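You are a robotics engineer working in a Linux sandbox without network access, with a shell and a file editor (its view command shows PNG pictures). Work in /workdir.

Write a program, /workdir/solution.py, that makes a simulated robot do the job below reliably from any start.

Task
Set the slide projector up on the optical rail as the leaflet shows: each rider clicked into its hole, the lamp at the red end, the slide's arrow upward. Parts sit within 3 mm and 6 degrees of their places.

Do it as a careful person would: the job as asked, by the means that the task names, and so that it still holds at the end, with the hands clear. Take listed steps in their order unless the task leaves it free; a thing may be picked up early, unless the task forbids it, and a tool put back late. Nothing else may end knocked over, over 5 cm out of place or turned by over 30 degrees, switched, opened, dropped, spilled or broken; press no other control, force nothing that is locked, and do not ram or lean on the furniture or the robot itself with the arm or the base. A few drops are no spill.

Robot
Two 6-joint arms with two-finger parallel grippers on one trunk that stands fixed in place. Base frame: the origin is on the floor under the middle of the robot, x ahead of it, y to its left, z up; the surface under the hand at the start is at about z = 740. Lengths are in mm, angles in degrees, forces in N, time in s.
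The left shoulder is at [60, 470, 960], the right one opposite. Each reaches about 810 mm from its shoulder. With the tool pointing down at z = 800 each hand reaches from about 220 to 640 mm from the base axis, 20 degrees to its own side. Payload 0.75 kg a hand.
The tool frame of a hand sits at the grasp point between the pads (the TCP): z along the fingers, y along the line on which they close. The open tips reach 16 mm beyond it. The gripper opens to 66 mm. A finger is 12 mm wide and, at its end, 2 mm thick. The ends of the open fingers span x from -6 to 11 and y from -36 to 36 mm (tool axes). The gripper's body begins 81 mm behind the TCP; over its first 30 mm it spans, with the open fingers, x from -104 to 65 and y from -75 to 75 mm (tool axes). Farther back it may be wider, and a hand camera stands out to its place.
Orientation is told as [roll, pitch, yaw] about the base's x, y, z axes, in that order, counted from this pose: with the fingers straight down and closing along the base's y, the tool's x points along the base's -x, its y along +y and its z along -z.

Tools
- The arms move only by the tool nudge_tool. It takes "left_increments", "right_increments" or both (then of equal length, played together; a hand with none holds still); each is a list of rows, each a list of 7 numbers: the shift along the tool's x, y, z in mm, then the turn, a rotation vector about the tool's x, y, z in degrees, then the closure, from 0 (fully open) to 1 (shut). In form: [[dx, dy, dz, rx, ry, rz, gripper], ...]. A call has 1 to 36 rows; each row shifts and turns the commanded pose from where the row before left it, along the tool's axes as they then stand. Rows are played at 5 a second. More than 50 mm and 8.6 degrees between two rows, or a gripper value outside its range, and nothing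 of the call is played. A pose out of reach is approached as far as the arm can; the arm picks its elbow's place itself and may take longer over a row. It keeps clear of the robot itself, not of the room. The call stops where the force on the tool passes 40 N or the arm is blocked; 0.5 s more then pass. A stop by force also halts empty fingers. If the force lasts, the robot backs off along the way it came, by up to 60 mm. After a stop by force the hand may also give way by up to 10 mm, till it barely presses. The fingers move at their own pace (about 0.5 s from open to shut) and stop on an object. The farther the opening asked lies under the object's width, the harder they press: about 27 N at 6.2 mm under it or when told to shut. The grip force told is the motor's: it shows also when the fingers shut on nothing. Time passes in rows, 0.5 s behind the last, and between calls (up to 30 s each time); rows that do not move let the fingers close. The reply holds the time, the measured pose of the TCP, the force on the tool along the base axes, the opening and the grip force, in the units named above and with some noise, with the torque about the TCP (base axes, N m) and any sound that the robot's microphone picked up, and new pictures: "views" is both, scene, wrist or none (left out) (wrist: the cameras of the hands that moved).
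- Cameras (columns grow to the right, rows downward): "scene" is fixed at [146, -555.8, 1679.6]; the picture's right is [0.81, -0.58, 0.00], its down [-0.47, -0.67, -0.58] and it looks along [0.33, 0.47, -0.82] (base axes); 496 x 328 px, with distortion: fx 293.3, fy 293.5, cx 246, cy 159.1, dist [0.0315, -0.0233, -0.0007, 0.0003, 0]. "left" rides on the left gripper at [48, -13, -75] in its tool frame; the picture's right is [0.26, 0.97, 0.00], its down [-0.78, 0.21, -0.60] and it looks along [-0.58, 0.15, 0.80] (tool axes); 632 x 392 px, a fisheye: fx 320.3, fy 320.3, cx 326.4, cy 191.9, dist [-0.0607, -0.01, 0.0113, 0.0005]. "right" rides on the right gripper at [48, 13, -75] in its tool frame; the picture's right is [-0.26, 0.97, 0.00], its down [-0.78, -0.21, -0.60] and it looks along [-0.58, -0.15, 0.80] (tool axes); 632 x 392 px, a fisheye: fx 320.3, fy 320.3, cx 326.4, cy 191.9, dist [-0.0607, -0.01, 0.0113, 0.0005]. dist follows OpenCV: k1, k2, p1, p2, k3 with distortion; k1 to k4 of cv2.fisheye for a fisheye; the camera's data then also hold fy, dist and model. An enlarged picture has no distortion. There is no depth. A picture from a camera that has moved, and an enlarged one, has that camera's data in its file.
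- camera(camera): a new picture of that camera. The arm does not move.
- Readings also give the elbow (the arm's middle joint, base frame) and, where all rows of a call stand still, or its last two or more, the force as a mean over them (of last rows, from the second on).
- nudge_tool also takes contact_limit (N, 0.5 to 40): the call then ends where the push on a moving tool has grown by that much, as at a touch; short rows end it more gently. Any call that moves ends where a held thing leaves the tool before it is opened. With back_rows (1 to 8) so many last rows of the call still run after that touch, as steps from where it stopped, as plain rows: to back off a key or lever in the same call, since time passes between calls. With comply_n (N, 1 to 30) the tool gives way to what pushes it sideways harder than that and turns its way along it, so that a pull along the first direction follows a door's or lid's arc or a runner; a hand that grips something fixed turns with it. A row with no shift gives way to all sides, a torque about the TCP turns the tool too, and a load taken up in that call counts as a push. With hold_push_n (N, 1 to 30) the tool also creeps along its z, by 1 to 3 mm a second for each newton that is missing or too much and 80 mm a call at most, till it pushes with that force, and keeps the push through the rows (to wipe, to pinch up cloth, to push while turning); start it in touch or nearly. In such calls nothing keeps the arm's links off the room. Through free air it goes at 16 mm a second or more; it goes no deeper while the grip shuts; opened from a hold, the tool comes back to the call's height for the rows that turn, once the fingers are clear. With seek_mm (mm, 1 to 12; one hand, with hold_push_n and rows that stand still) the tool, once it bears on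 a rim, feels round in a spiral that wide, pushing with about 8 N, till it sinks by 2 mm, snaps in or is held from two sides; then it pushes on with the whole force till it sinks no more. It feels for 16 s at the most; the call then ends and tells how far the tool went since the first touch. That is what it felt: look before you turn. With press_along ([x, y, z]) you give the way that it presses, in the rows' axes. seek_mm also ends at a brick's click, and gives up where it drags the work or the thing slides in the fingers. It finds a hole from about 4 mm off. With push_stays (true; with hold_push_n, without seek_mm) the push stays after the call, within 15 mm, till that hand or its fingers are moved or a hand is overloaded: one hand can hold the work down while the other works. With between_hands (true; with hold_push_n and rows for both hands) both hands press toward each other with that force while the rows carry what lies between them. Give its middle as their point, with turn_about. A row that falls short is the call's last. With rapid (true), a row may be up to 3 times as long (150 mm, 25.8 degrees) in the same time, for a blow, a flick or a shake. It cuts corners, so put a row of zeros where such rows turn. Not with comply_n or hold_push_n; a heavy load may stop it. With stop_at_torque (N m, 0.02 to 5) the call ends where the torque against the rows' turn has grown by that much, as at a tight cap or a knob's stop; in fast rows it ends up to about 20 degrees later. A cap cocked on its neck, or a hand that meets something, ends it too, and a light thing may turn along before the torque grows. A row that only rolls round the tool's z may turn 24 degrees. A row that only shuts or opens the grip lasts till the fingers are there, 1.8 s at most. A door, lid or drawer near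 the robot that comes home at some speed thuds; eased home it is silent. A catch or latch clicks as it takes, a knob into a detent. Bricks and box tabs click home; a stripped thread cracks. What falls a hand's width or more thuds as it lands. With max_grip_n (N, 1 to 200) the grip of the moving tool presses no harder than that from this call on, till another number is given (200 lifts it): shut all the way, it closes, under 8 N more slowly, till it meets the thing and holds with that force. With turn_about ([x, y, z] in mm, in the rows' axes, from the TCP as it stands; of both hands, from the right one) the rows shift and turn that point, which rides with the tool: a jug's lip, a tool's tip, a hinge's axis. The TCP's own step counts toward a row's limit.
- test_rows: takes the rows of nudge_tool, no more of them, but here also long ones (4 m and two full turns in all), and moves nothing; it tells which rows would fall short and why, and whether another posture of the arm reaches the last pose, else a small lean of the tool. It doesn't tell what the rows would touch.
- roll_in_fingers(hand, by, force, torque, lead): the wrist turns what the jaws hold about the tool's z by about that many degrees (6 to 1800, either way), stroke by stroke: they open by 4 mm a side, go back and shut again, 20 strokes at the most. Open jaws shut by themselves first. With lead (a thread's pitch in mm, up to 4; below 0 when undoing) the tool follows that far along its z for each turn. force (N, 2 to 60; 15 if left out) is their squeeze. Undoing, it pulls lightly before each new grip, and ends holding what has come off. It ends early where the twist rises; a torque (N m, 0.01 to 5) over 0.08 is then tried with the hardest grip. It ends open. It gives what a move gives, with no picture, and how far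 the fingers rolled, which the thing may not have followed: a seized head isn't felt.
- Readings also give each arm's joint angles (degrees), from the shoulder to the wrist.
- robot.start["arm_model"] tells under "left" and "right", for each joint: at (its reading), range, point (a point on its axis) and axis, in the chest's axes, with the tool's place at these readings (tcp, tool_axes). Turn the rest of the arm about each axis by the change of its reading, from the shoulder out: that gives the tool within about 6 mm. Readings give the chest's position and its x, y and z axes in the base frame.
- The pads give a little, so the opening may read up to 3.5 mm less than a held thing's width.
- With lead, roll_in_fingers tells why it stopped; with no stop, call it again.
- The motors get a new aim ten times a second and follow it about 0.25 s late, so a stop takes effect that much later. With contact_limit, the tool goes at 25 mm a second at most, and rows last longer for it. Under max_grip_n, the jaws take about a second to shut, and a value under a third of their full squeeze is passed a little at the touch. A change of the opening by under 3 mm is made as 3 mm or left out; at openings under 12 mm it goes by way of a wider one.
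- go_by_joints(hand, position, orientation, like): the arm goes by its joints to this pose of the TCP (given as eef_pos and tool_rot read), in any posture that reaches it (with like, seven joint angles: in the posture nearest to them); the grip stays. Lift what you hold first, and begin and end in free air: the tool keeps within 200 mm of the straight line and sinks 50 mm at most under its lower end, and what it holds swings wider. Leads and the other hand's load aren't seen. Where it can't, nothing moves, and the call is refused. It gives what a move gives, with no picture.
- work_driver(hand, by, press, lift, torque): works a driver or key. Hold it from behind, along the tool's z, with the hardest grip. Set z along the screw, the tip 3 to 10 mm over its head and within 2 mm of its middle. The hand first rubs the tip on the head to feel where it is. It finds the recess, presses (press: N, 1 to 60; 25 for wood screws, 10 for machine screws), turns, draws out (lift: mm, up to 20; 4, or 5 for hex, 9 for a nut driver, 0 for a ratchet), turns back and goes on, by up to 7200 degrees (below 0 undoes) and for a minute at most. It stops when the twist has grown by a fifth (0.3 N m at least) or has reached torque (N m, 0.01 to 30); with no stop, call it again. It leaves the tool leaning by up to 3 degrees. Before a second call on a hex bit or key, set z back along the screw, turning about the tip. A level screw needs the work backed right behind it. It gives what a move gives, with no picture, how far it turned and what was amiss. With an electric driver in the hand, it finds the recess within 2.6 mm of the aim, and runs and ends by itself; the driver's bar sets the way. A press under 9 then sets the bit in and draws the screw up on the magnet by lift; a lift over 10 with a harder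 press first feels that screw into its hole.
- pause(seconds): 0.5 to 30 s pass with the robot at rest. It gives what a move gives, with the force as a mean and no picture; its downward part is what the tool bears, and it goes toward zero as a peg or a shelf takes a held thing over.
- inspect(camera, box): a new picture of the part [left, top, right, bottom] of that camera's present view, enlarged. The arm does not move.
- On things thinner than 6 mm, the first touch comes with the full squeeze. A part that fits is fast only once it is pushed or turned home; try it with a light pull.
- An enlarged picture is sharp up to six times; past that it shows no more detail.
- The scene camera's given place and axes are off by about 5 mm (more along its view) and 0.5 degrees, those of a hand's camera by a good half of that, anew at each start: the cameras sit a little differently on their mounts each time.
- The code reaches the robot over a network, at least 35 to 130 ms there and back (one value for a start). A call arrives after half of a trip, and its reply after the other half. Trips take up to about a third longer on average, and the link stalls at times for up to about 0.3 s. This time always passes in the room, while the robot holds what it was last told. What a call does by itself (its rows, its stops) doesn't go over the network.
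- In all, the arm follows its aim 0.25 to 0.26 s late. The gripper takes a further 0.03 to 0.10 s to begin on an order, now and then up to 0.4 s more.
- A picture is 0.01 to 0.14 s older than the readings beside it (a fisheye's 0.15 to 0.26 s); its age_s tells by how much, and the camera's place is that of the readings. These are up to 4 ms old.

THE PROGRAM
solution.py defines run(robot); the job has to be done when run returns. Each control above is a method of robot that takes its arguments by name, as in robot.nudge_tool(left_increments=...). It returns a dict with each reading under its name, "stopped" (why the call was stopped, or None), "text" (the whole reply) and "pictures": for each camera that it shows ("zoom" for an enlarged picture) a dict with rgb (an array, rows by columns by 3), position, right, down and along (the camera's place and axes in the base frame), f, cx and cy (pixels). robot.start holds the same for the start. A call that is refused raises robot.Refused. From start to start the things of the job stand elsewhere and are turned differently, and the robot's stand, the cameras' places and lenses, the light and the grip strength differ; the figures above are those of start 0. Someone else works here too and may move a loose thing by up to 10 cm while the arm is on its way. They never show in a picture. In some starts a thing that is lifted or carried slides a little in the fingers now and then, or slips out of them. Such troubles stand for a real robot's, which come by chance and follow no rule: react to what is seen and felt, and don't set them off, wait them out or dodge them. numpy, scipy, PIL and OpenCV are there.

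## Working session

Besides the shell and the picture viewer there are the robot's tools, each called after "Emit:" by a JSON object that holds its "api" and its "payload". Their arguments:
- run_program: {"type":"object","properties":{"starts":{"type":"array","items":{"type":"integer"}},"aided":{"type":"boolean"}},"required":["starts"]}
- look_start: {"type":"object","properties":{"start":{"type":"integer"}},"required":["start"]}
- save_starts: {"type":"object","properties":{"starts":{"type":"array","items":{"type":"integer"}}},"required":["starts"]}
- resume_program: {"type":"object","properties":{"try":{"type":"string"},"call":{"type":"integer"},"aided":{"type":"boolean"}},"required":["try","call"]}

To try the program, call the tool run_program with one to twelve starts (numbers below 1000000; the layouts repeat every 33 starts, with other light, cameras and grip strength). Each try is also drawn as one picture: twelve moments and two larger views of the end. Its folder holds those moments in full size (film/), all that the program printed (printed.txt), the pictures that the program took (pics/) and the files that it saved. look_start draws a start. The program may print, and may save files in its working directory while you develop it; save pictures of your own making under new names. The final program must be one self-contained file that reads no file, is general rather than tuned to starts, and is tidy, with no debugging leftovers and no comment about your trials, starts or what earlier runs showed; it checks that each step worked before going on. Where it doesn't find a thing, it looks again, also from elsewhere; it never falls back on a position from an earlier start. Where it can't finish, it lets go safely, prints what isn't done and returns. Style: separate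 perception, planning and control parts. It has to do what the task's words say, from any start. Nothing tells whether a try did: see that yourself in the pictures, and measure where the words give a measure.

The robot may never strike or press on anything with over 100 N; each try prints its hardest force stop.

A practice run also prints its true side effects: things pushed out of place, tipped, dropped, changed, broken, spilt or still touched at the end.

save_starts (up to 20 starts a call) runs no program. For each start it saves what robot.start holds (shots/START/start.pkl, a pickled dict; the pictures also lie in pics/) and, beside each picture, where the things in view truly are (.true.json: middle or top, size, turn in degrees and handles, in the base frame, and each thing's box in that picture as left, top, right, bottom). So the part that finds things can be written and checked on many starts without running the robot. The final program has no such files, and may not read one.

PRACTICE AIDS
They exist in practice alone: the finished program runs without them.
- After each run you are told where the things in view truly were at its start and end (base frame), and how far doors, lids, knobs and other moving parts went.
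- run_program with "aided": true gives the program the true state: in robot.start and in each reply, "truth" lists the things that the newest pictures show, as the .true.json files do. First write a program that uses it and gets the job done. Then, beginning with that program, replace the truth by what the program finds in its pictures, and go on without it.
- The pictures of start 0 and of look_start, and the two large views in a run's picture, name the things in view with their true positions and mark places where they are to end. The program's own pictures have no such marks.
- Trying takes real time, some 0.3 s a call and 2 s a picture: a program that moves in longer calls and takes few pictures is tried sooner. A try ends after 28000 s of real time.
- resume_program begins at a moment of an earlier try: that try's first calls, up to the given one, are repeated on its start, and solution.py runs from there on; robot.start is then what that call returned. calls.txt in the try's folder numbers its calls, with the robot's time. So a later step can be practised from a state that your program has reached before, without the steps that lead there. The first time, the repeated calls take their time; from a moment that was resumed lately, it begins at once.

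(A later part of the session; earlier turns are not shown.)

```bash
cd /workdir; ls src dev runs; wc -l src/*.py
```

```text
dev:
__pycache__
base.py
cal21.pkl
ed.py
ex.py
flake.py
hooks.py
lg.sh
lsq.py
mont.py
mv.py
ov.py
replay.py
rp.py
sol.py
t1.py
t10.py
t11.py
t12.py
t13.py
t14.py
t15.py
t16.py
t17.py
t18.py
t19.py
t2.py
t20.py
t21.py
t22.py
t24.py
t25.py
t26.py
t27.py
t28.py
t3.py
t4.py
t5.py
t6.py
t7.py
t8.py
t9.py
viz.py

runs:
002_start0
004_start0
005_start0
006_start0
007_start3
008_start3
009_start5
010_start3
011_start3
012_start0
012_start3
013_start3
014_start3
015_start3
016_start3
017_start3
018_start5
019_start5
020_start2
020_start23
021_start34
021_start35
021_start36
021_start45
021_start46
021_start50
021_start56
021_start58
021_start63
022_start5
023_start100
023_start103
023_start104
023_start108
023_start112
023_start99
024_start104
025_start104
026_start132
026_start133
026_start134
026_start135
026_start137
026_start138
026_start139
026_start140
026_start142
026_start143
026_start145
026_start155

src:
00_head.py
05_kin.py
10_shape.py
12_kit.py
15_gripper.py
20_picture.py
25_eye.py
30_ground.py
35_find.py
40_scene.py
50_plan.py
55_haul.py
60_arm.py
70_scout.py
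80_hand.py
90_job.py
   102 src/00_head.py
    71 src/05_kin.py
   117 src/10_shape.py
    91 src/12_kit.py
    39 src/15_gripper.py
   228 src/20_picture.py
   125 src/25_eye.py
   132 src/30_ground.py
   132 src/35_find.py
   147 src/40_scene.py
   224 src/50_plan.py
    91 src/55_haul.py
   171 src/60_arm.py
   185 src/70_scout.py
   280 src/80_hand.py
   183 src/90_job.py
  2318 total
```

```bash
cd /workdir; cat src/00_head.py src/05_kin.py src/10_shape.py src/12_kit.py src/15_gripper.py
```

```text
"""Builds the slide projector on the optical rail with two soft arms."""
import itertools
from collections import Counter
from functools import cache, cached_property

import cv2
import numpy as np
from scipy.optimize import least_squares
from scipy.spatial.transform import Rotation

# =============================================================================
# Geometry (mm and degrees; a pose is a 4 x 4 matrix)
# =============================================================================

EX, EY, EZ = np.eye(3)
DOWN = np.diag([-1.0, 1.0, -1.0])


def turn(vector):
    """Rotation matrix of a rotation vector."""
    return cv2.Rodrigues(np.radians(np.asarray(vector, float)))[0]


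def turn_of(matrix):
    """Rotation vector of a rotation matrix or a pose."""
    return Rotation.from_matrix(matrix[:3, :3]).as_rotvec(degrees=True)


def pose(rotation=None, position=(0, 0, 0)):
    result = np.eye(4)
    if rotation is not None:
        result[:3, :3] = rotation
    result[:3, 3] = position
    return result


def shift(x=0.0, y=0.0, z=0.0):
    return pose(None, (x, y, z))


def spin(x=0.0, y=0.0, z=0.0):
    return pose(turn((x, y, z)))


def inverse(frame):
    return pose(frame[:3, :3].T, -frame[:3, :3].T @ frame[:3, 3])


def apply(frame, points):
    return np.asarray(points, float) @ frame[:3, :3].T + frame[:3, 3]


def step_pose(step):
    """Pose of a step: three shifts, then a rotation vector."""
    return pose(turn(step[3:]), step[:3])


def step_between(start, end):
    """The step, in the axes of start, that leads to end."""
    relative = inverse(start) @ end
    return np.r_[relative[:3, 3], turn_of(relative)]


def spread_at(frame, deviations):
    """Covariance of a step in the axes of frame, given the deviations of a step of the body that carries it."""
    carry = np.kron(np.eye(2), frame[:3, :3].T)
    carry[:3, 3:] = frame[:3, :3].T @ np.radians(np.cross(np.eye(3), frame[:3, 3])).T
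    return carry @ np.diag(np.square(deviations)) @ carry.T


def blend(start, end, share):
    return start @ step_pose(share * step_between(start, end))


def length(vectors):
    return np.linalg.norm(vectors, axis=-1)


def unit(vectors):
    vectors = np.asarray(vectors, float)
    return vectors / np.maximum(length(vectors), 1e-9)[..., None]


def dot(a, b):
    return (a * b).sum(-1)


def angle_between(a, b):
    return np.degrees(np.arccos(np.clip(dot(unit(a), unit(b)), -1, 1)))


def heading(vector):
    return np.degrees(np.arctan2(vector[1], vector[0]))


def wrap(angle):
    return (angle + 180) % 360 - 180


def swing(a, b):
    """The smallest rotation that takes direction a to direction b."""
    return turn(unit(np.cross(a, b)) * angle_between(a, b))
class Kinematics:
    """One arm's links. All methods take single poses or stacks of them."""

    LIMITS = np.array([[-170, -100, 15, -165, 14, -168], [170, 68, 174, 165, 120, 168]], float)
    COMFORT = np.array([[-170, -100, 55, -90, 32, -150], [170, 68, 135, 90, 120, 150]], float)
    TOLERANCE = np.array([1, 1, 22, 60, 14, 15], float)

    def __init__(self, model, chest):
        points = np.array(model["point"]) + chest
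        self.shoulder = points[1]
        self.sense = np.sign(model["axis"][0][2])
        self.upper = length(points[3] - points[1])
        self.fore = length(points[5] - points[3])
        self.hand = length(np.add(model["tcp"], chest) - points[5])
        outward = turn(EZ * self.sense * model["at"][0])[:, 0]
        upper = points[3] - points[1]
        self.crank = heading((upper[2], upper @ outward)) - model["at"][1]

    @staticmethod
    def _turns(axes, *angles):
        angles = np.stack(angles, -1)
        matrices = Rotation.from_euler(axes, angles.reshape(-1, len(axes)), degrees=True).as_matrix()
        return matrices.reshape(*angles.shape[:-1], 3, 3)

    def forward(self, joints):
        q = np.moveaxis(np.asarray(joints, float), -1, 0)
        upper = self._turns("ZY", self.sense * q[0], q[1] + self.crank)
        fore = self._turns("ZY", self.sense * q[0], q[1] + q[2])
        frame = np.tile(np.eye(4), (*q.shape[1:], 1, 1))
        frame[..., :3, :3] = fore @ self._turns("ZYZ", self.sense * q[3], q[4], self.sense * q[5])
        frame[..., :3, 3] = (self.shoulder + self.upper * upper[..., 2] + self.fore * fore[..., 2]
                             + self.hand * frame[..., :3, 2])
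        return frame

    def jacobian(self, joints, point=(0, 0, 0)):
        """How a point of the tool shifts and turns (base axes) for a degree of each joint."""
        here, *probes = self.forward(joints + 0.01 * np.vstack([np.zeros(6), np.eye(6)]))
        return 100 * np.array([[*(apply(probe, point) - apply(here, point)), *turn_of(probe @ inverse(here))]
                               for probe in probes]).T

    def wrist(self, frame):
        """The wrist's place, counted from the shoulder."""
        return frame[..., :3, 3] - self.hand * frame[..., :3, 2] - self.shoulder

    def pulled_in(self, frame):
        """The pose, drawn level toward the shoulder as far as it lies out of reach."""
        wrist, frame = self.wrist(frame), frame.copy()
        most = np.sqrt(np.maximum((self.upper + self.fore - 4) ** 2 - wrist[..., 2] ** 2, 0))
        frame[..., :2, 3] -= unit(wrist[..., :2]) * np.maximum(length(wrist[..., :2]) - most, 0)[..., None]
        return frame

    def solve(self, frame):
        """Joint angles with the elbow up and the wrist bent down; stretched out if the pose is too far."""
        wrist = self.wrist(frame)
        a, b, c = self.upper, self.fore, length(wrist)
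        swivel = np.degrees(np.arctan2(wrist[..., 1], wrist[..., 0]))
        rise, bend = np.degrees(np.arccos(np.clip(
            [(a * a + c * c - b * b) / (2 * a * c), (c * c - a * a - b * b) / (2 * a * b)], -1, 1)))
        lean = angle_between(wrist, EZ) - rise
        rest = np.swapaxes(self._turns("ZY", swivel, lean + bend), -1, -2) @ frame[..., :3, :3]
        twist, nod, roll = np.degrees([np.arctan2(rest[..., 1, 2], rest[..., 0, 2]),
                                       np.arccos(np.clip(rest[..., 2, 2], -1, 1)),
                                       np.arctan2(rest[..., 2, 1], -rest[..., 2, 0])])
        return np.stack([self.sense * swivel, lean - self.crank, bend + self.crank,
                         self.sense * twist, nod, self.sense * roll], -1)

    def strain(self, frame):
        """0 for a comfortable pose, growing near the arm's limits, infinite beyond them."""
        q = self.solve(frame)
        cost = np.square((q - np.clip(q, *self.COMFORT)) / self.TOLERANCE).sum(-1)
        return np.where(((q >= self.LIMITS[0]) & (q <= self.LIMITS[1])).all(-1), cost, np.inf)
# =============================================================================
# Shapes: the kit's parts as boxes, with sample points on their edges
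# =============================================================================

class Shape:
    """A rigid body made of boxes (x0, x1, y0, y1, z0, z1, bevel, colour).

    Edge samples are rows of: point, tangent, the normals of the two faces that
    meet there, the bevel and the length of edge that the sample stands for.
    """

    def __init__(self, boxes, marks=(), spacing=4.0):
        self.low = np.array([box[0:6:2] for box in boxes], float).reshape(-1, 3)
        self.high = np.array([box[1:6:2] for box in boxes], float).reshape(-1, 3)
        self.colours = [box[7] for box in boxes]
        rows = [row for index, box in enumerate(boxes) for row in self._box_edges(index, box[6], spacing)]
        self.edges = np.array(rows + [row for mark in marks for row in mark], float)

    @classmethod
    def joined(cls, pieces):
        """One shape out of several (shape, pose) that stand square to each other."""
        whole = cls([])
        corners = np.vstack([apply(frame, shape.corners) for shape, frame in pieces])
        whole.low, whole.high = corners.min(1), corners.max(1)
        whole.edges = np.vstack([np.hstack([apply(frame, shape.edges[:, :3]),
                                            shape.edges[:, 3:12] @ np.kron(np.eye(3), frame[:3, :3].T),
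                                            shape.edges[:, 12:]]) for shape, frame in pieces])
        return whole

    def _colour_at(self, point):
        inside = np.flatnonzero(((point > self.low) & (point < self.high)).all(1))
        return self.colours[inside[0]] if len(inside) else None

    def _box_edges(self, index, bevel, spacing):
        middle, half = (self.low[index] + self.high[index]) / 2, (self.high[index] - self.low[index]) / 2
        for axis, sign1, sign2 in itertools.product(range(3), (-1, 1), (-1, 1)):
            along, normal1, normal2 = np.roll(np.eye(3), -axis, 0) * [[1], [sign1], [sign2]]
            span = 2 * (half[axis] - bevel) - 1.5
            if span < 1:
                continue
            count = max(1, round(span / spacing))
            for offset in (np.arange(count) + 0.5) * span / count - span / 2:
                point = middle + half * (normal1 + normal2) + offset * along
                beside = [self._colour_at(point + 0.1 * way)
                          for way in (normal1 - normal2, normal2 - normal1, normal1 + normal2)]
                if not any(beside):
                    yield [*point, *along, *normal1, *normal2, bevel, span / count]
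                elif self.colours[index] not in beside and not (beside[0] and beside[1]):
                    free = normal2 if beside[0] else normal1
                    yield [*point, *along, *free, *free, 0, span / count]

    @cached_property
    def corners(self):
        picks = np.array(list(itertools.product((0, 1), repeat=3)))
        return self.low[:, None] + picks * (self.high - self.low)[:, None]

    @cached_property
    def middle(self):
        return (self.low.min(0) + self.high.max(0)) / 2

    @cached_property
    def radius(self):
        return length(self.corners - self.middle).max()

    @cached_property
    def skin(self):
        """Points just outside the faces, and the colour under each."""
        points, colours = [], []
        for low, high, colour in zip(self.low, self.high, self.colours):
            lines = [np.linspace(a, b, 2 * max(1, round((b - a) / 8)) + 1)[1::2] for a, b in zip(low, high)]
            for axis in range(3):
                face = list(itertools.product(*lines[:axis], (low[axis] - 0.1, high[axis] + 0.1), *lines[axis + 1:]))
                points += face
                colours += [colour] * len(face)
        outside = self.distance(np.array(points)) > 0
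        return np.array(points)[outside], np.array(colours)[outside]

    def hides(self, eye, points):
        """Which points lie behind a box, seen from the eye (all in the shape's frame)."""
        rays = (points - eye)[:, None] + 1e-9
        near, far = (self.low - eye) / rays, (self.high - eye) / rays
        enter, leave = np.minimum(near, far).max(2), np.maximum(near, far).min(2)
        return ((enter < leave) & (enter < 1) & (leave > 0)).any(1)

    def distance(self, points):
        """Distance of points from the shape; negative inside."""
        beyond = np.maximum(self.low - points[:, None], points[:, None] - self.high)
        return (length(np.maximum(beyond, 0)) + np.minimum(beyond.max(2), 0)).min(1)

    def outline(self, eye):
        """Points, tangents and lengths of the edge samples that show from the eye."""
        point, along, normal1, normal2 = (self.edges[:, i:i + 3] for i in (0, 3, 6, 9))
        bevel = self.edges[:, 12:13]
        sight = unit(eye - point)
        facing = np.sort([dot(sight, normal1), dot(sight, normal2)], axis=0)
        shows = (facing[1] > 0.03) & ((facing[0] < 0.03) | (facing[0] > 0.1))
        shows[shows] = ~self.hides(eye, (point + 0.15 * (normal1 + normal2) + 0.5 * sight)[shows])
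        rim = unit(np.cross(along, sight))
        rim *= np.sign(dot(rim, normal1 + normal2))[:, None]
        outward = np.where(facing[0, :, None] < 0.03, rim, unit(normal1 + normal2))
        point = point + bevel * (outward - normal1 - normal2)
        return point[shows], along[shows], self.edges[shows, 13]


def ring(centre, normal, radius, count=12):
    """Edge samples on a circle that is drawn on a face."""
    normal = np.asarray(normal, float)
    spokes = [turn(normal * 360 * i / count) @ np.roll(normal, 1) for i in range(count)]
    return [[*(centre + radius * spoke), *np.cross(normal, spoke), *normal, *normal, 0, 3 * radius / count]
            for spoke in spokes]


def line(start, end, normal, count):
    """Edge samples on a straight line that is drawn on a face."""
    run = np.subtract(end, start)
    return [[*(start + run * (i + 0.5) / count), *unit(run), *normal, *normal, 0, 0.8 * length(run) / count]
            for i in range(count)]
def block(x, y, z0, z1, bevel, colour, at=0.0):
    """A box that is centred on the z axis, or lies off it along x."""
    return (at - x, at + x, -y, y, z0, z1, bevel, colour)


def collar(x, y, hole_x, hole_y, z0, z1, bevel, colour):
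    """Four boxes around a hole."""
    return [(*span, z0, z1, bevel, colour) for span in (
        (-x, x, hole_y, y), (-x, x, -y, -hole_y), (hole_x, x, -hole_y, hole_y), (-x, -hole_x, -hole_y, hole_y))]


def slot_frame(at):
    """The bar and the two grooved posts that take a mount."""
    boxes = [block(7, 30, 34, 42, 0.5, "black", at)]
    for side in (-1, 1):
        boxes.append((at - 7, at + 7, *sorted((25.3 * side, 30 * side)), 42, 76, 0.5, "black"))
        boxes += [(at + x0, at + x1, *sorted((21 * side, 25.3 * side)), 42, 75, 0, "black")
                  for x0, x1 in ((-7, -3.35), (3.35, 7))]
    return boxes


def mount_shape(colour):
    return Shape([block(3, 24.75, 2, 48, 0.5, colour), block(3, 23, 0.25, 49.75, 0.5, colour)],
                 [ring((3 * side, 0, 25), EX * side, 18.5, 20) for side in (-1, 1)])


HOLES = (-134.5, -69.5, -17.5, 45.5, 143.5)
PEG = [block(5, 5, 2.2, 34, 0, "steel"), block(3.8, 3.8, 0, 2.2, 0, "steel")]
RAIL_SHAPE = Shape(
    [(-164.5, -160, -15, 15, 12, 34, 0, "red"), (-160, 164.5, -15, 15, 12, 34, 0, "steel")]
    + [block(16, 60, 0, 12, 2.2, "black", at) for at in (-119.5, 120.5)],
    [ring((x, 0, 34), EZ, 2.8, 8) for x in HOLES], spacing=7)
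RIDER_SHAPE = Shape(
    collar(16, 22, 5.2, 5.2, 18, 38, 0.5, "grey") + [block(16, 22, 12, 18, 0.5, "grey")]
    + [(-16, 16, y0, y1, 2, 12, 0, "grey") for y0, y1 in ((-22, -15.3), (15.3, 22))],
    [line((16 * side, -20, 18), (16 * side, 20, 18), EX * side, 7) for side in (-1, 1)]
    + [line((-14, 22 * side, z), (14, 22 * side, z), EY * side, 5) for side in (-1, 1) for z in (12, 18)])
HOLDER_SHAPE = Shape(slot_frame(0) + PEG)
LAMP_SHAPE = Shape(slot_frame(21) + PEG + [block(20, 25, 34, 92, 3, "green", -6)], [ring((14.2, 0, 67), EX, 16, 20)])
SCREEN_SHAPE = Shape([block(6, 14, 34, 46, 0.7, "black"), block(2, 45, 40, 112, 0.7, "white")] + PEG)
SOCKET_SHAPE = Shape(collar(14, 14, 5.3, 5.3, 0, 18, 0.3, "wood"))
STAND_SHAPE = Shape([block(11, 31.4, 0, 14, 0.3, "wood")])


class Pinch:
    """A place for the fingers on a part: the axis they close along, the point between them, their gap, and a cost."""

    def __init__(self, axis, point, width, cost=0.0):
        self.axis, self.point, self.width, self.cost = axis, point, width, cost


class Kind:
    """A sort of part.

    entry is how far it slides from its first touch to its seat, sides are the directions in which
    it can lie stably, and twins the turns that leave it the same. It is held by one of its pinches,
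    and pressed down with the fingertips on its crown. On the boards it stands in its fixture.
    """

    def __init__(self, name, shape, colour, entry, sides, twins, pinches, crown=None, fixture=None):
        self.name, self.shape, self.colour, self.entry = name, shape, colour, entry
        self.sides, self.twins, self.pinches, self.crown, self.fixture = sides, twins, pinches, crown, fixture


def mount_kind(name, colour):
    pinches = [Pinch(quarter[:3, 1], apply(quarter, (x, 0, 42)), 50, abs(x) / 8)
               for quarter in QUARTERS for x in (-4, 0, 4)]
    return Kind(name, mount_shape(colour), colour, 34, [EX, -EX], [a @ b for a in QUARTERS for b in HALF_TURNS],
                pinches, Pinch(EY, (0, 0, 50), 30), STAND_SHAPE)


HALF_TURNS = [spin(), spin(z=180)]
QUARTERS = [shift(z=25) @ spin(x=angle) @ shift(z=-25) for angle in (0, 90, 180, 270)]
RAIL = Kind("rail", RAIL_SHAPE, "red", 0, [], [spin()],
            [Pinch(EY, (x, 0, 21), 30, (x / 40) ** 2) for x in (-80, -40, 0, 40, 80)])
RIDER = Kind("rider", RIDER_SHAPE, "grey", 12, [-EZ, EX, -EX, EY, -EY], HALF_TURNS,
             [Pinch(EY, (0, 0, 26), 44, 0.1), Pinch(EX, (0, 0, 26), 32)], Pinch(EX, (0, 0, 38), 19))
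LAMP = Kind("lamp", LAMP_SHAPE, "green", 20, [-EX, EZ], [spin()],
            [Pinch(EY, (x, 0, z), 50, cost) for x, z, cost in ((-4, 62, 0), (-4, 75, 0.1), (3, 83, 0.4), (-14, 50, 0.4))]
            + [Pinch(EY, (21, 0, 58), 60, 1.5), Pinch(EX, (-6, 0, 83), 40, 0.6)]
            + [Pinch(EX, (-6, y, 83), 40, 0.8) for y in (-14, 14)] + [Pinch(EX, (1, y, 40), 54, 1.2) for y in (-18, 18)]
            + [Pinch(EZ, (3, y, 63), 58, 1.8) for y in (-17, 17)], Pinch(EY, (0, 0, 92), 16))
HOLDER = Kind("holder", HOLDER_SHAPE, "black", 20, [EX, -EX], HALF_TURNS,
              [Pinch(EX, (0, 0, 39), 14), Pinch(EY, (0, 0, 55), 60, 2)]
              + [Pinch(EY, (0, y, 64), 9, 1.2) for y in (-25.5, 25.5)], Pinch(EY, (0, 0, 76), 53), SOCKET_SHAPE)
SCREEN = Kind("screen", SCREEN_SHAPE, "white", 20, [EX, -EX], HALF_TURNS,
              [Pinch(EX, (0, 0, 78), 4), Pinch(EY, (0, 0, 27), 10, 1)], Pinch(EY, (0, 0, 112), 16), SOCKET_SHAPE)
FILTER = mount_kind("yellow filter", "yellow")
CONDENSER = mount_kind("blue lens", "blue")
SLIDE = mount_kind("slide", "orange")
OBJECTIVE = mount_kind("red lens", "red")
# The gripper. A finger's corners are (x, distance outward from its pad, z) in the tool frame.
FULL_OPENING = 66.0
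PAD, FINGERTIP = np.array([[3.3, 0, 12], [3.3, 0, 16]])
FINGER_HULLS = (
    np.array([(8.1, 0, 16), (-1.5, 0, 16), (8.1, 2.4, 16), (-1.5, 2.4, 16),
              (18.9, 5, -36), (18.9, 23.6, -36), (-28.5, 7.3, -60), (-28.5, 30, -60)]),
    np.array([(x, y, z) for x, z in ((19, -36), (25, -44), (26, -53), (20, -70), (-30, -70)) for y in (6, 31)]),
)


def finger_points(points, side, opening):
    return (np.asarray(points, float) + [0, opening / 2, 0]) * [1, side, 1]


def finger_outline(opening):
    """The straight edges of both fingers that a hand camera sees against the background."""
    edges = [((6, 0, 16), (0, 0, 16), 8), ((-3, 0.35, 11.8), (-25, 6.35, -50), 15),
             ((8.5, 3.25, 14), (16.65, 19.1, -25), 11)]
    return Shape([], [line(*finger_points([start, end], side, opening), -EZ, count)
                      for start, end, count in edges for side in (-1, 1)])


def finger_skin(depths, opening, count, margin=0.0):
    """Points on the inner and outer faces of both fingers, at these distances from their tips."""
    points = [(x, y, 16 - depth) for depth in depths for y in (0.096 * depth, min(2.4 + 0.41 * depth, 31))
              for x in np.linspace(-1.5 - 0.355 * depth - margin, 8.1 + 0.22 * depth + margin, count)]
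    return np.vstack([finger_points(points, side, opening) for side in (-1, 1)])


def gripper_skin(opening):
    """Points all over the fingers, the gripper's body and the wrist."""
    body = [(x, y, -81) for x in np.linspace(-104, 65, 8) for y in np.linspace(-75, 75, 7)]
    rear = [(x, y, -125) for x in (-104, -20, 65) for y in (-75, 0, 75)]
    wrist = [(x, y, -215) for x in (-45, 45) for y in (-45, 45)]
    return np.vstack([finger_skin((0, 8, 17, 27, 40, 55, 70), opening, 3), body, rear, wrist])


def opening_for(width):
    return min(width + 16, FULL_OPENING)
```

```bash
cd /workdir; cat src/20_picture.py src/25_eye.py
```

```text
# =============================================================================
# Perception: pictures, and shapes fitted to their edges
# =============================================================================

class Picture:
    """A camera picture. All poses that go with it are told in the camera's frame."""

    DIRECTIONS = 12

    def __init__(self, data):
        self.rgb = np.asarray(data["rgb"])
        self.size = np.array(self.rgb.shape[1::-1])
        self.focal = float(data["f"])
        self.centre = np.array([data["cx"], data["cy"]], float)
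        self.fisheye = np.asarray(data["dist"], float) if data.get("model") == "fisheye" else None
        self.usable = np.zeros(self.rgb.shape[:2], np.uint8)
        self.usable[3:-3, 3:-3] = 1
        if self.fisheye is not None:
            rows, columns = np.indices(self.usable.shape)
            self.usable[np.hypot(columns - self.centre[0], rows - self.centre[1]) > 0.97 * self.focal] = 0

    def _bend(self, angle):
        return angle * np.polyval([*self.fisheye[::-1], 1], angle ** 2)

    def project(self, points):
        points = np.asarray(points, float)
        if self.fisheye is None:
            scale = 1 / np.maximum(points[..., 2], 1.0)
        else:
            aside = np.maximum(length(points[..., :2]), 1e-9)
            scale = self._bend(np.minimum(np.arctan2(aside, points[..., 2]), 1.6)) / aside
        return self.centre + self.focal * points[..., :2] * scale[..., None]

    def rays(self, pixels):
        flat = (np.asarray(pixels, float) - self.centre) / self.focal
        aside = np.maximum(length(flat), 1e-9)[..., None]
        angle = np.arctan(aside)
        if self.fisheye is not None:
            for _ in range(8):
                angle = angle + aside - self._bend(angle)
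        return np.concatenate([flat / aside * np.sin(angle), np.cos(angle)], -1)

    def sees(self, pixels):
        spots = np.clip(np.rint(pixels), 0, self.size - 1).astype(int)
        return self.usable[spots[..., 1], spots[..., 0]] > 0

    def cover(self, points, margin):
        """Takes the convex outline of these points out of the usable area."""
        hull = cv2.convexHull(np.clip(self.project(points), -2e4, 2e4).astype(np.int32))
        cv2.fillConvexPoly(self.usable, hull, 0)
        cv2.polylines(self.usable, [hull], True, 0, max(1, round(2 * np.radians(margin) * self.focal)))

    def shrunk(self, focal):
        """The same picture with at most this focal length."""
        factor = min(1.0, focal / self.focal)
        if factor > 0.75:
            return self
        size = np.rint(self.size * factor).astype(int)
        factor = size[0] / self.size[0]
        small = Picture({"rgb": cv2.resize(self.rgb, size, interpolation=cv2.INTER_AREA), "f": self.focal * factor,
                         **dict(zip(("cx", "cy"), (self.centre + 0.5) * factor - 0.5))})
        small.fisheye = self.fisheye
        small.usable &= cv2.erode(cv2.resize(self.usable, size, interpolation=cv2.INTER_NEAREST_EXACT), None)
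        return small

    @cached_property
    def colours(self):
        """Log brightness, red over green, and green over blue."""
        mix = np.array([[0.3, 0.5, 0.2], [1, -1, 0], [0, 1, -1]], np.float32)
        return np.log(cv2.GaussianBlur(self.rgb.astype(np.float32), (0, 0), 0.7) + 10) @ mix.T

    def sample(self, image, points):
        """The image's values at these points, and which of them are in view."""
        pixels = self.project(points)
        spots = np.clip(np.rint(pixels), 0, self.size - 1).astype(int)
        return image[spots[..., 1], spots[..., 0]], self.sees(pixels)

    @cached_property
    def tones(self):
        """Log brightness and two colour contrasts, in which edges are measured."""
        mix = np.array([[0.3, 0.5, 0.2], [1.2, -1.2, 0], [0.5, 0.5, -1.0]], np.float32)
        return cv2.GaussianBlur(np.log(self.rgb.astype(np.float32) + 25) @ mix.T, (0, 0), 0.7)

    @cached_property
    def edge_maps(self):
        """For each edge direction, how near each pixel lies to such an edge (half size)."""
        smooth = cv2.GaussianBlur(self.tones, (0, 0), 0.6)
        gx, gy = (cv2.Sobel(smooth, cv2.CV_32F, *order) / 8 for order in ((1, 0), (0, 1)))
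        xx, yy, xy = dot(gx, gx), dot(gy, gy), dot(gx, gy)
        strength, angle = np.sqrt(np.hypot(xx - yy, 2 * xy)), np.arctan2(2 * xy, xx - yy) / 2
        rows, columns = np.indices(angle.shape, np.float32)
        across = [cv2.remap(strength, columns + k * np.cos(angle), rows + k * np.sin(angle), cv2.INTER_LINEAR)
                  for k in (-1, 1, -4, 4)]
        ridge = np.maximum(strength - np.minimum(*across[2:]) - np.median(strength), 0)
        ridge = ridge / (ridge + 0.008) * (strength >= np.maximum(*across[:2])) * self.usable
        maps = []
        for index in range(self.DIRECTIONS):
            aligned = ridge * np.clip(2 * np.cos(angle - np.float32(np.pi * index / self.DIRECTIONS)) ** 24, 0, 1)
            thick = cv2.dilate(aligned, np.ones((3, 3), np.uint8))
            maps.append(cv2.GaussianBlur(thick, (0, 0), 1.3)[::2, ::2])
        return np.array(maps)

    def crossings(self, pixels, normals, spans, reach):
        """Offsets and weights of the edges that cross each sample's normal."""
        offsets = np.arange(-reach - 5, reach + 6, dtype=float)
        tangents = normals[:, ::-1] * [-1, 1] * np.clip(spans, 2, 24)[:, None]
        grid = (pixels[:, None, None] + offsets[:, None] * normals[:, None, None]
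                + np.linspace(-0.45, 0.45, 7)[:, None, None] * tangents[:, None, None]).astype(np.float32)
        profile = cv2.remap(self.tones, grid.reshape(len(pixels), -1, 2), None, cv2.INTER_LINEAR,
                            borderMode=cv2.BORDER_REPLICATE).reshape(*grid.shape[:3], 3).mean(1)
        slope = (profile[:, 5:-3] - profile[:, 3:-5]) / 2 - (profile[:, 8:] - profile[:, :-8]) / 16
        strength = length(slope) * (dot(slope, profile[:, 5:-3] - profile[:, 3:-5]) > 0)
        strength = np.minimum(strength, length(profile[:, 5:-3] - profile[:, 3:-5]) / 2)
        before, here, after = strength[:, :-2], strength[:, 1:-1], strength[:, 2:]
        places = offsets[5:-5] + 0.5 * (after - before) / np.maximum(2 * here - before - after, 1e-6)
        peaks = np.maximum(here - 1.5 * np.median(here), 0) * ((here > before) & (here >= after))
        peaks *= self.sees(grid[:, 3, 5:-5])
        best = np.argsort(-peaks, axis=1)[:, :4]
        peaks = np.take_along_axis(peaks, best, 1)
        weights = peaks / (peaks + 0.006) * np.sqrt(peaks / (peaks[:, :1] + 1e-9))
        return np.clip(np.take_along_axis(places, best, 1), -99, 99), weights


class Fit:
    """A shape's fitted pose, the share of its edges that were found there, and how sure the pose is."""

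    def __init__(self, frame, support=0.0, count=0, information=None):
        self.frame, self.support, self.count = frame, support, count
        self.information = np.zeros((6, 6)) if information is None else information


def visible_edges(picture, shape, frame, others=()):
    """Points (shape's frame), pixels, normals and pixel lengths of the edge samples in view."""
    points, tangents, spans = shape.outline(inverse(frame)[:3, 3])
    seen = apply(frame, points)
    pixels = picture.project(seen)
    run = picture.project(seen + 0.1 * tangents @ frame[:3, :3].T) - pixels
    keep = picture.sees(pixels) & (length(run) * length(seen) > 0.02 * picture.focal)
    for other, other_frame in others:
        back = inverse(other_frame)
        keep[keep] = ~other.hides(back[:3, 3], apply(back, 0.985 * seen[keep]))
    return points[keep], pixels[keep], unit(run[keep])[:, ::-1] * [1, -1], (10 * length(run) * spans)[keep]


def search_shape(picture, shape, frames, reach, others=(), keep=3):
    """Slides each pose over the picture by up to reach degrees.

    Gives the best matches: score, pose tried, and the slide as a rotation about the camera.
    """
    span = int(np.radians(reach) * picture.focal / 2) + 1
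    maps = np.pad(picture.edge_maps, ((0, 0), (span, span), (span, span)))
    windows = np.lib.stride_tricks.sliding_window_view(maps, (2 * span + 1,) * 2, (1, 2))
    found = []
    for frame in frames:
        points, pixels, normals, _ = visible_edges(picture, shape, frame, others)
        if len(points) < 10:
            continue
        spots = np.rint(pixels / 2).astype(int)
        directions = np.rint(np.arctan2(normals[:, 1], normals[:, 0]) / np.pi * picture.DIRECTIONS).astype(int)
        scores = windows[directions % picture.DIRECTIONS, spots[:, 1], spots[:, 0]].sum(0) / (len(points) + 10)
        for _ in range(min(keep, 1 + 4 // len(frames))):
            row, column = np.unravel_index(scores.argmax(), scores.shape)
            found.append((float(scores[row, column]), frame, pixels.mean(0), 2.0 * (np.array([column, row]) - span)))
            scores[max(row - 2, 0):row + 3, max(column - 2, 0):column + 3] = 0
    found.sort(key=lambda entry: -entry[0])
    return [(score, frame, swing(*picture.rays([middle, middle + slide])))
            for score, frame, middle, slide in found[:keep]]


def fit_shape(pictures, shape, frame, spread, others=(), reach=3.0, expected=None):
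    """Pulls a pose onto the pictures' edges, which lie up to reach mm away.

    spread tells how far the pose may lie from the expected one: six deviations
    or a covariance, for a step in the shape's axes.
    """
    expected = frame if expected is None else expected
    spread = np.asarray(spread, float)
    prior = np.linalg.inv(spread) if spread.ndim == 2 else np.diag(spread ** -2.0)
    result = Fit(frame)
    for width in (reach, reach / 2, reach / 4, 0.5, 0.0):
        tracks = []
        for picture in pictures:
            points, pixels, normals, spans = visible_edges(picture, shape, frame, others)
            if len(points) >= 4:
                blur = max(0.6 + picture.focal / 2500, 0.5 * width * picture.focal / length(apply(frame, points)).mean())
                places, weights = picture.crossings(pixels, normals, spans, int(2.2 * blur) + 3)
                tracks.append((picture, points, normals, dot(pixels, normals)[:, None] + places, weights, blur))
        if not tracks:
            return result
        for _ in range(3):
            information, pull, support = np.zeros((6, 6)), np.zeros(6), []
            for picture, points, normals, places, weights, blur in tracks:
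                probes = apply(frame, points[:, None] + 0.01 * np.vstack([np.zeros(3), np.eye(3)]))
                along = dot(picture.project(probes), normals[:, None])
                slope = (along[:, 1:] - along[:, :1]) / 0.01
                jacobian = np.hstack([slope, np.radians(np.cross(points, slope))])
                misses = places - along[:, :1]
                match = weights * np.exp(-0.5 * (misses / blur) ** 2)
                share = match / (match.sum(1, keepdims=True) + 0.2)
                information += (jacobian.T * share.sum(1)) @ jacobian / (2 * blur ** 2)
                pull += jacobian.T @ dot(share, misses) / (2 * blur ** 2)
                support.append(1.2 * share.sum(1))
            frame = frame @ step_pose(np.linalg.solve(information + prior,
                                                      pull + prior @ step_between(frame, expected)))
        support = np.concatenate(support)
        result = Fit(frame, support.mean(), len(support), information)
    return result


def camera_pose(data):
    axes = np.array([data["right"], data["down"], data["along"]], float).T
    return pose(turn(turn_of(axes)), data["position"])


def find_camera_mount(picture, nominal, opening):
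    """Where a hand camera truly sits in the tool frame, told by its view of the fingers."""
    fingers, tool = finger_outline(opening), inverse(nominal)
    tries = [shift(*unit(tool[:3, 3]) * depth) @ tool for depth in range(-9, 10, 3)]
    fits = [fit_shape([picture], fingers, pose(tool[:3, :3], slide @ frame[:3, 3]), [5, 5, 5, 0.3, 0.3, 0.3],
                      reach=2, expected=tool) for _, frame, slide in search_shape(picture, fingers, tries, 6)]
    best = max(fits, key=lambda fit: fit.support)
    return inverse(best.frame) if best.support > 0.7 else None


def cover_fingers(picture, mount, opening):
    for hull, side in itertools.product(FINGER_HULLS, (-1, 1)):
        picture.cover(apply(inverse(mount), np.vstack([finger_points(hull, side, opening + give)
                                                       for give in (0, 1.5)])), 0.6)
class View(Picture):
    """A picture of a hand camera, with the arm's posture at that moment."""

    def __init__(self, data, eye):
        super().__init__(data)
        self.eye, self.joints = eye, eye.arm.joints
        cover_fingers(self, eye.mount, eye.arm.opening)

    @property
    def camera(self):
        return self.eye.arm.links.forward(self.joints + self.eye.arm.offsets) @ self.eye.mount

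    def colours_at(self, points):
        """The colours at these points (base frame), counted from the table's, and which are in view."""
        colours, seen = self.sample(self.colours, apply(inverse(self.camera), points))
        return colours - self.eye.grey, seen

    def match(self, shape, frame, spread, others=()):
        """Fits a shape that is expected at this pose; poses are told in the base frame."""
        camera = self.camera
        back = inverse(camera)
        expected, others = back @ frame, [(other, back @ other_frame) for other, other_frame in others]
        spread = np.diag(np.square(spread)) if np.ndim(spread) == 1 else spread
        middle = apply(expected, shape.middle)
        aside = (np.eye(3) - np.outer(unit(middle), unit(middle))) @ expected[:3, :3] @ np.hstack(
            [np.eye(3), np.radians(np.cross(np.eye(3), shape.middle)).T])
        gain = spread @ aside.T @ np.linalg.inv(aside @ spread @ aside.T + 0.1 * np.eye(3))
        scale = np.repeat([1, np.radians(shape.radius)], 3)
        sizes, ways = np.linalg.eigh((spread - gain @ aside @ spread) * np.outer(scale, scale))
        counts = [min(int(np.sqrt(size) * 0.7), most) for size, most in zip(sizes[4:], (1, 4))]
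        tries = [expected @ step_pose(ways[:, 4:] @ (np.sqrt(sizes[4:]) * steps * 2.5 / np.add(counts, 0.7)) / scale)
                 for steps in itertools.product(*(range(-count, count + 1) for count in counts))]
        reach = np.degrees(np.arctan2(2.2 * np.sqrt(np.trace(aside @ spread @ aside.T)), length(middle)))
        starts = [expected]
        for _, tried, slide in search_shape(self.shrunk(1.6 * length(middle)), shape, tries, min(reach, 12), others):
            spot = apply(tried, shape.middle)
            starts.append(tried @ step_pose(gain @ (slide @ spot - spot)))
        fits = [fit_shape([self], shape, start, spread, others, length(middle) / 70, expected) for start in starts]
        steps = [step_between(expected, fit.frame) for fit in fits]
        best = fits[np.argmax([fit.support * fit.count / (fit.count + 6) - 0.003 * step @ np.linalg.solve(spread, step)
                               for fit, step in zip(fits, steps)])]
        best.frame = camera @ best.frame
        return best


class Eye:
    """The camera on one hand."""

    def __init__(self, arm):
        self.arm = arm
        data = arm.link.robot.start["pictures"][arm.name]
        self.lens = Picture(data)
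        nominal = inverse(arm.read_pose) @ camera_pose(data)
        found = find_camera_mount(self.lens, nominal, arm.opening)
        self.mount = nominal if found is None else found
        self.grey = np.array([5.0, 0.0, 0.0])

    @property
    def pose(self):
        return self.arm.pose @ self.mount

    def glance(self):
        return View(self.arm.link.call("camera", camera=self.arm.name)["pictures"][self.arm.name], self)

    def study(self, points, margin):
        """An enlarged picture of these points with a margin in mm."""
        seen = apply(inverse(self.pose), np.reshape(points, (-1, 3)))
        pixels = np.clip(self.lens.project(seen), 0, self.lens.size)
        half = np.ptp(pixels, axis=0).max() / 2 + margin * self.lens.focal / length(seen).mean()
        half = np.clip(half, 50, self.lens.size.min() / 2)
        middle = np.clip((pixels.min(0) + pixels.max(0)) / 2, half, self.lens.size - half)
        box = np.rint([*(middle - half), *(middle + half)]).astype(int).tolist()
        return View(self.arm.link.call("inspect", camera=self.arm.name, box=box)["pictures"]["zoom"], self)


class Landmark:
    """Something that stands level and still, a known height above the table."""

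    def __init__(self, frame, level):
        self.place = np.array([*frame[:2, 3], heading(frame[:3, 0])])
        self.level = level

    def frame(self, table, place=None):
        x, y, yaw = self.place if place is None else place
        return pose(turn(EZ * yaw), (x, y, table + self.level))


class Calibration:
    """Finds the joints' offsets and the table's height from sightings of landmarks."""

    OFFSET_SPREAD = np.array([1.5, 1, 1, 3, 3, 3])
    CAMERA_SPREAD = [0.6, 0.6, 0.6, 0.2, 0.2, 0.2]
    TABLE, TABLE_SPREAD = 740.0, 2.0

    def __init__(self, arms):
        self.arms, self.sightings, self.table = arms, [], self.TABLE

    def add(self, view, landmark, fit):
        seen = inverse(view.camera) @ fit.frame
        spread = 4 * np.linalg.inv(fit.information + 0.01 * np.eye(6)) + spread_at(seen, self.CAMERA_SPREAD)
        self.sightings.append((view.eye, view.joints, landmark, seen, np.linalg.inv(np.linalg.cholesky(spread))))
        self.solve()

    def solve(self):
        landmarks = list(dict.fromkeys(sighting[2] for sighting in self.sightings))

        def split(values):
            return (dict(zip(self.arms, values[:12].reshape(2, 6))), values[12],
                    dict(zip(landmarks, values[13:].reshape(-1, 3))))

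        def misses(values):
            offsets, table, places = split(values)
            rows = [values[:12] / np.tile(self.OFFSET_SPREAD, 2), [(table - self.TABLE) / self.TABLE_SPREAD]]
            for eye, joints, landmark, seen, weight in self.sightings:
                camera = eye.arm.links.forward(joints + offsets[eye.arm]) @ eye.mount
                miss = weight @ step_between(camera @ seen, landmark.frame(table, places[landmark]))
                rows.append(miss / (1 + miss @ miss / 30) ** 0.25)
            return np.concatenate(rows)

        start = np.concatenate([*(arm.offsets for arm in self.arms), [self.table], *(mark.place for mark in landmarks)])
        offsets, self.table, places = split(least_squares(misses, start, max_nfev=12, ftol=1e-3).x)
        for arm in self.arms:
            arm.offsets = offsets[arm]
        for landmark in landmarks:
            landmark.place = places[landmark]
```

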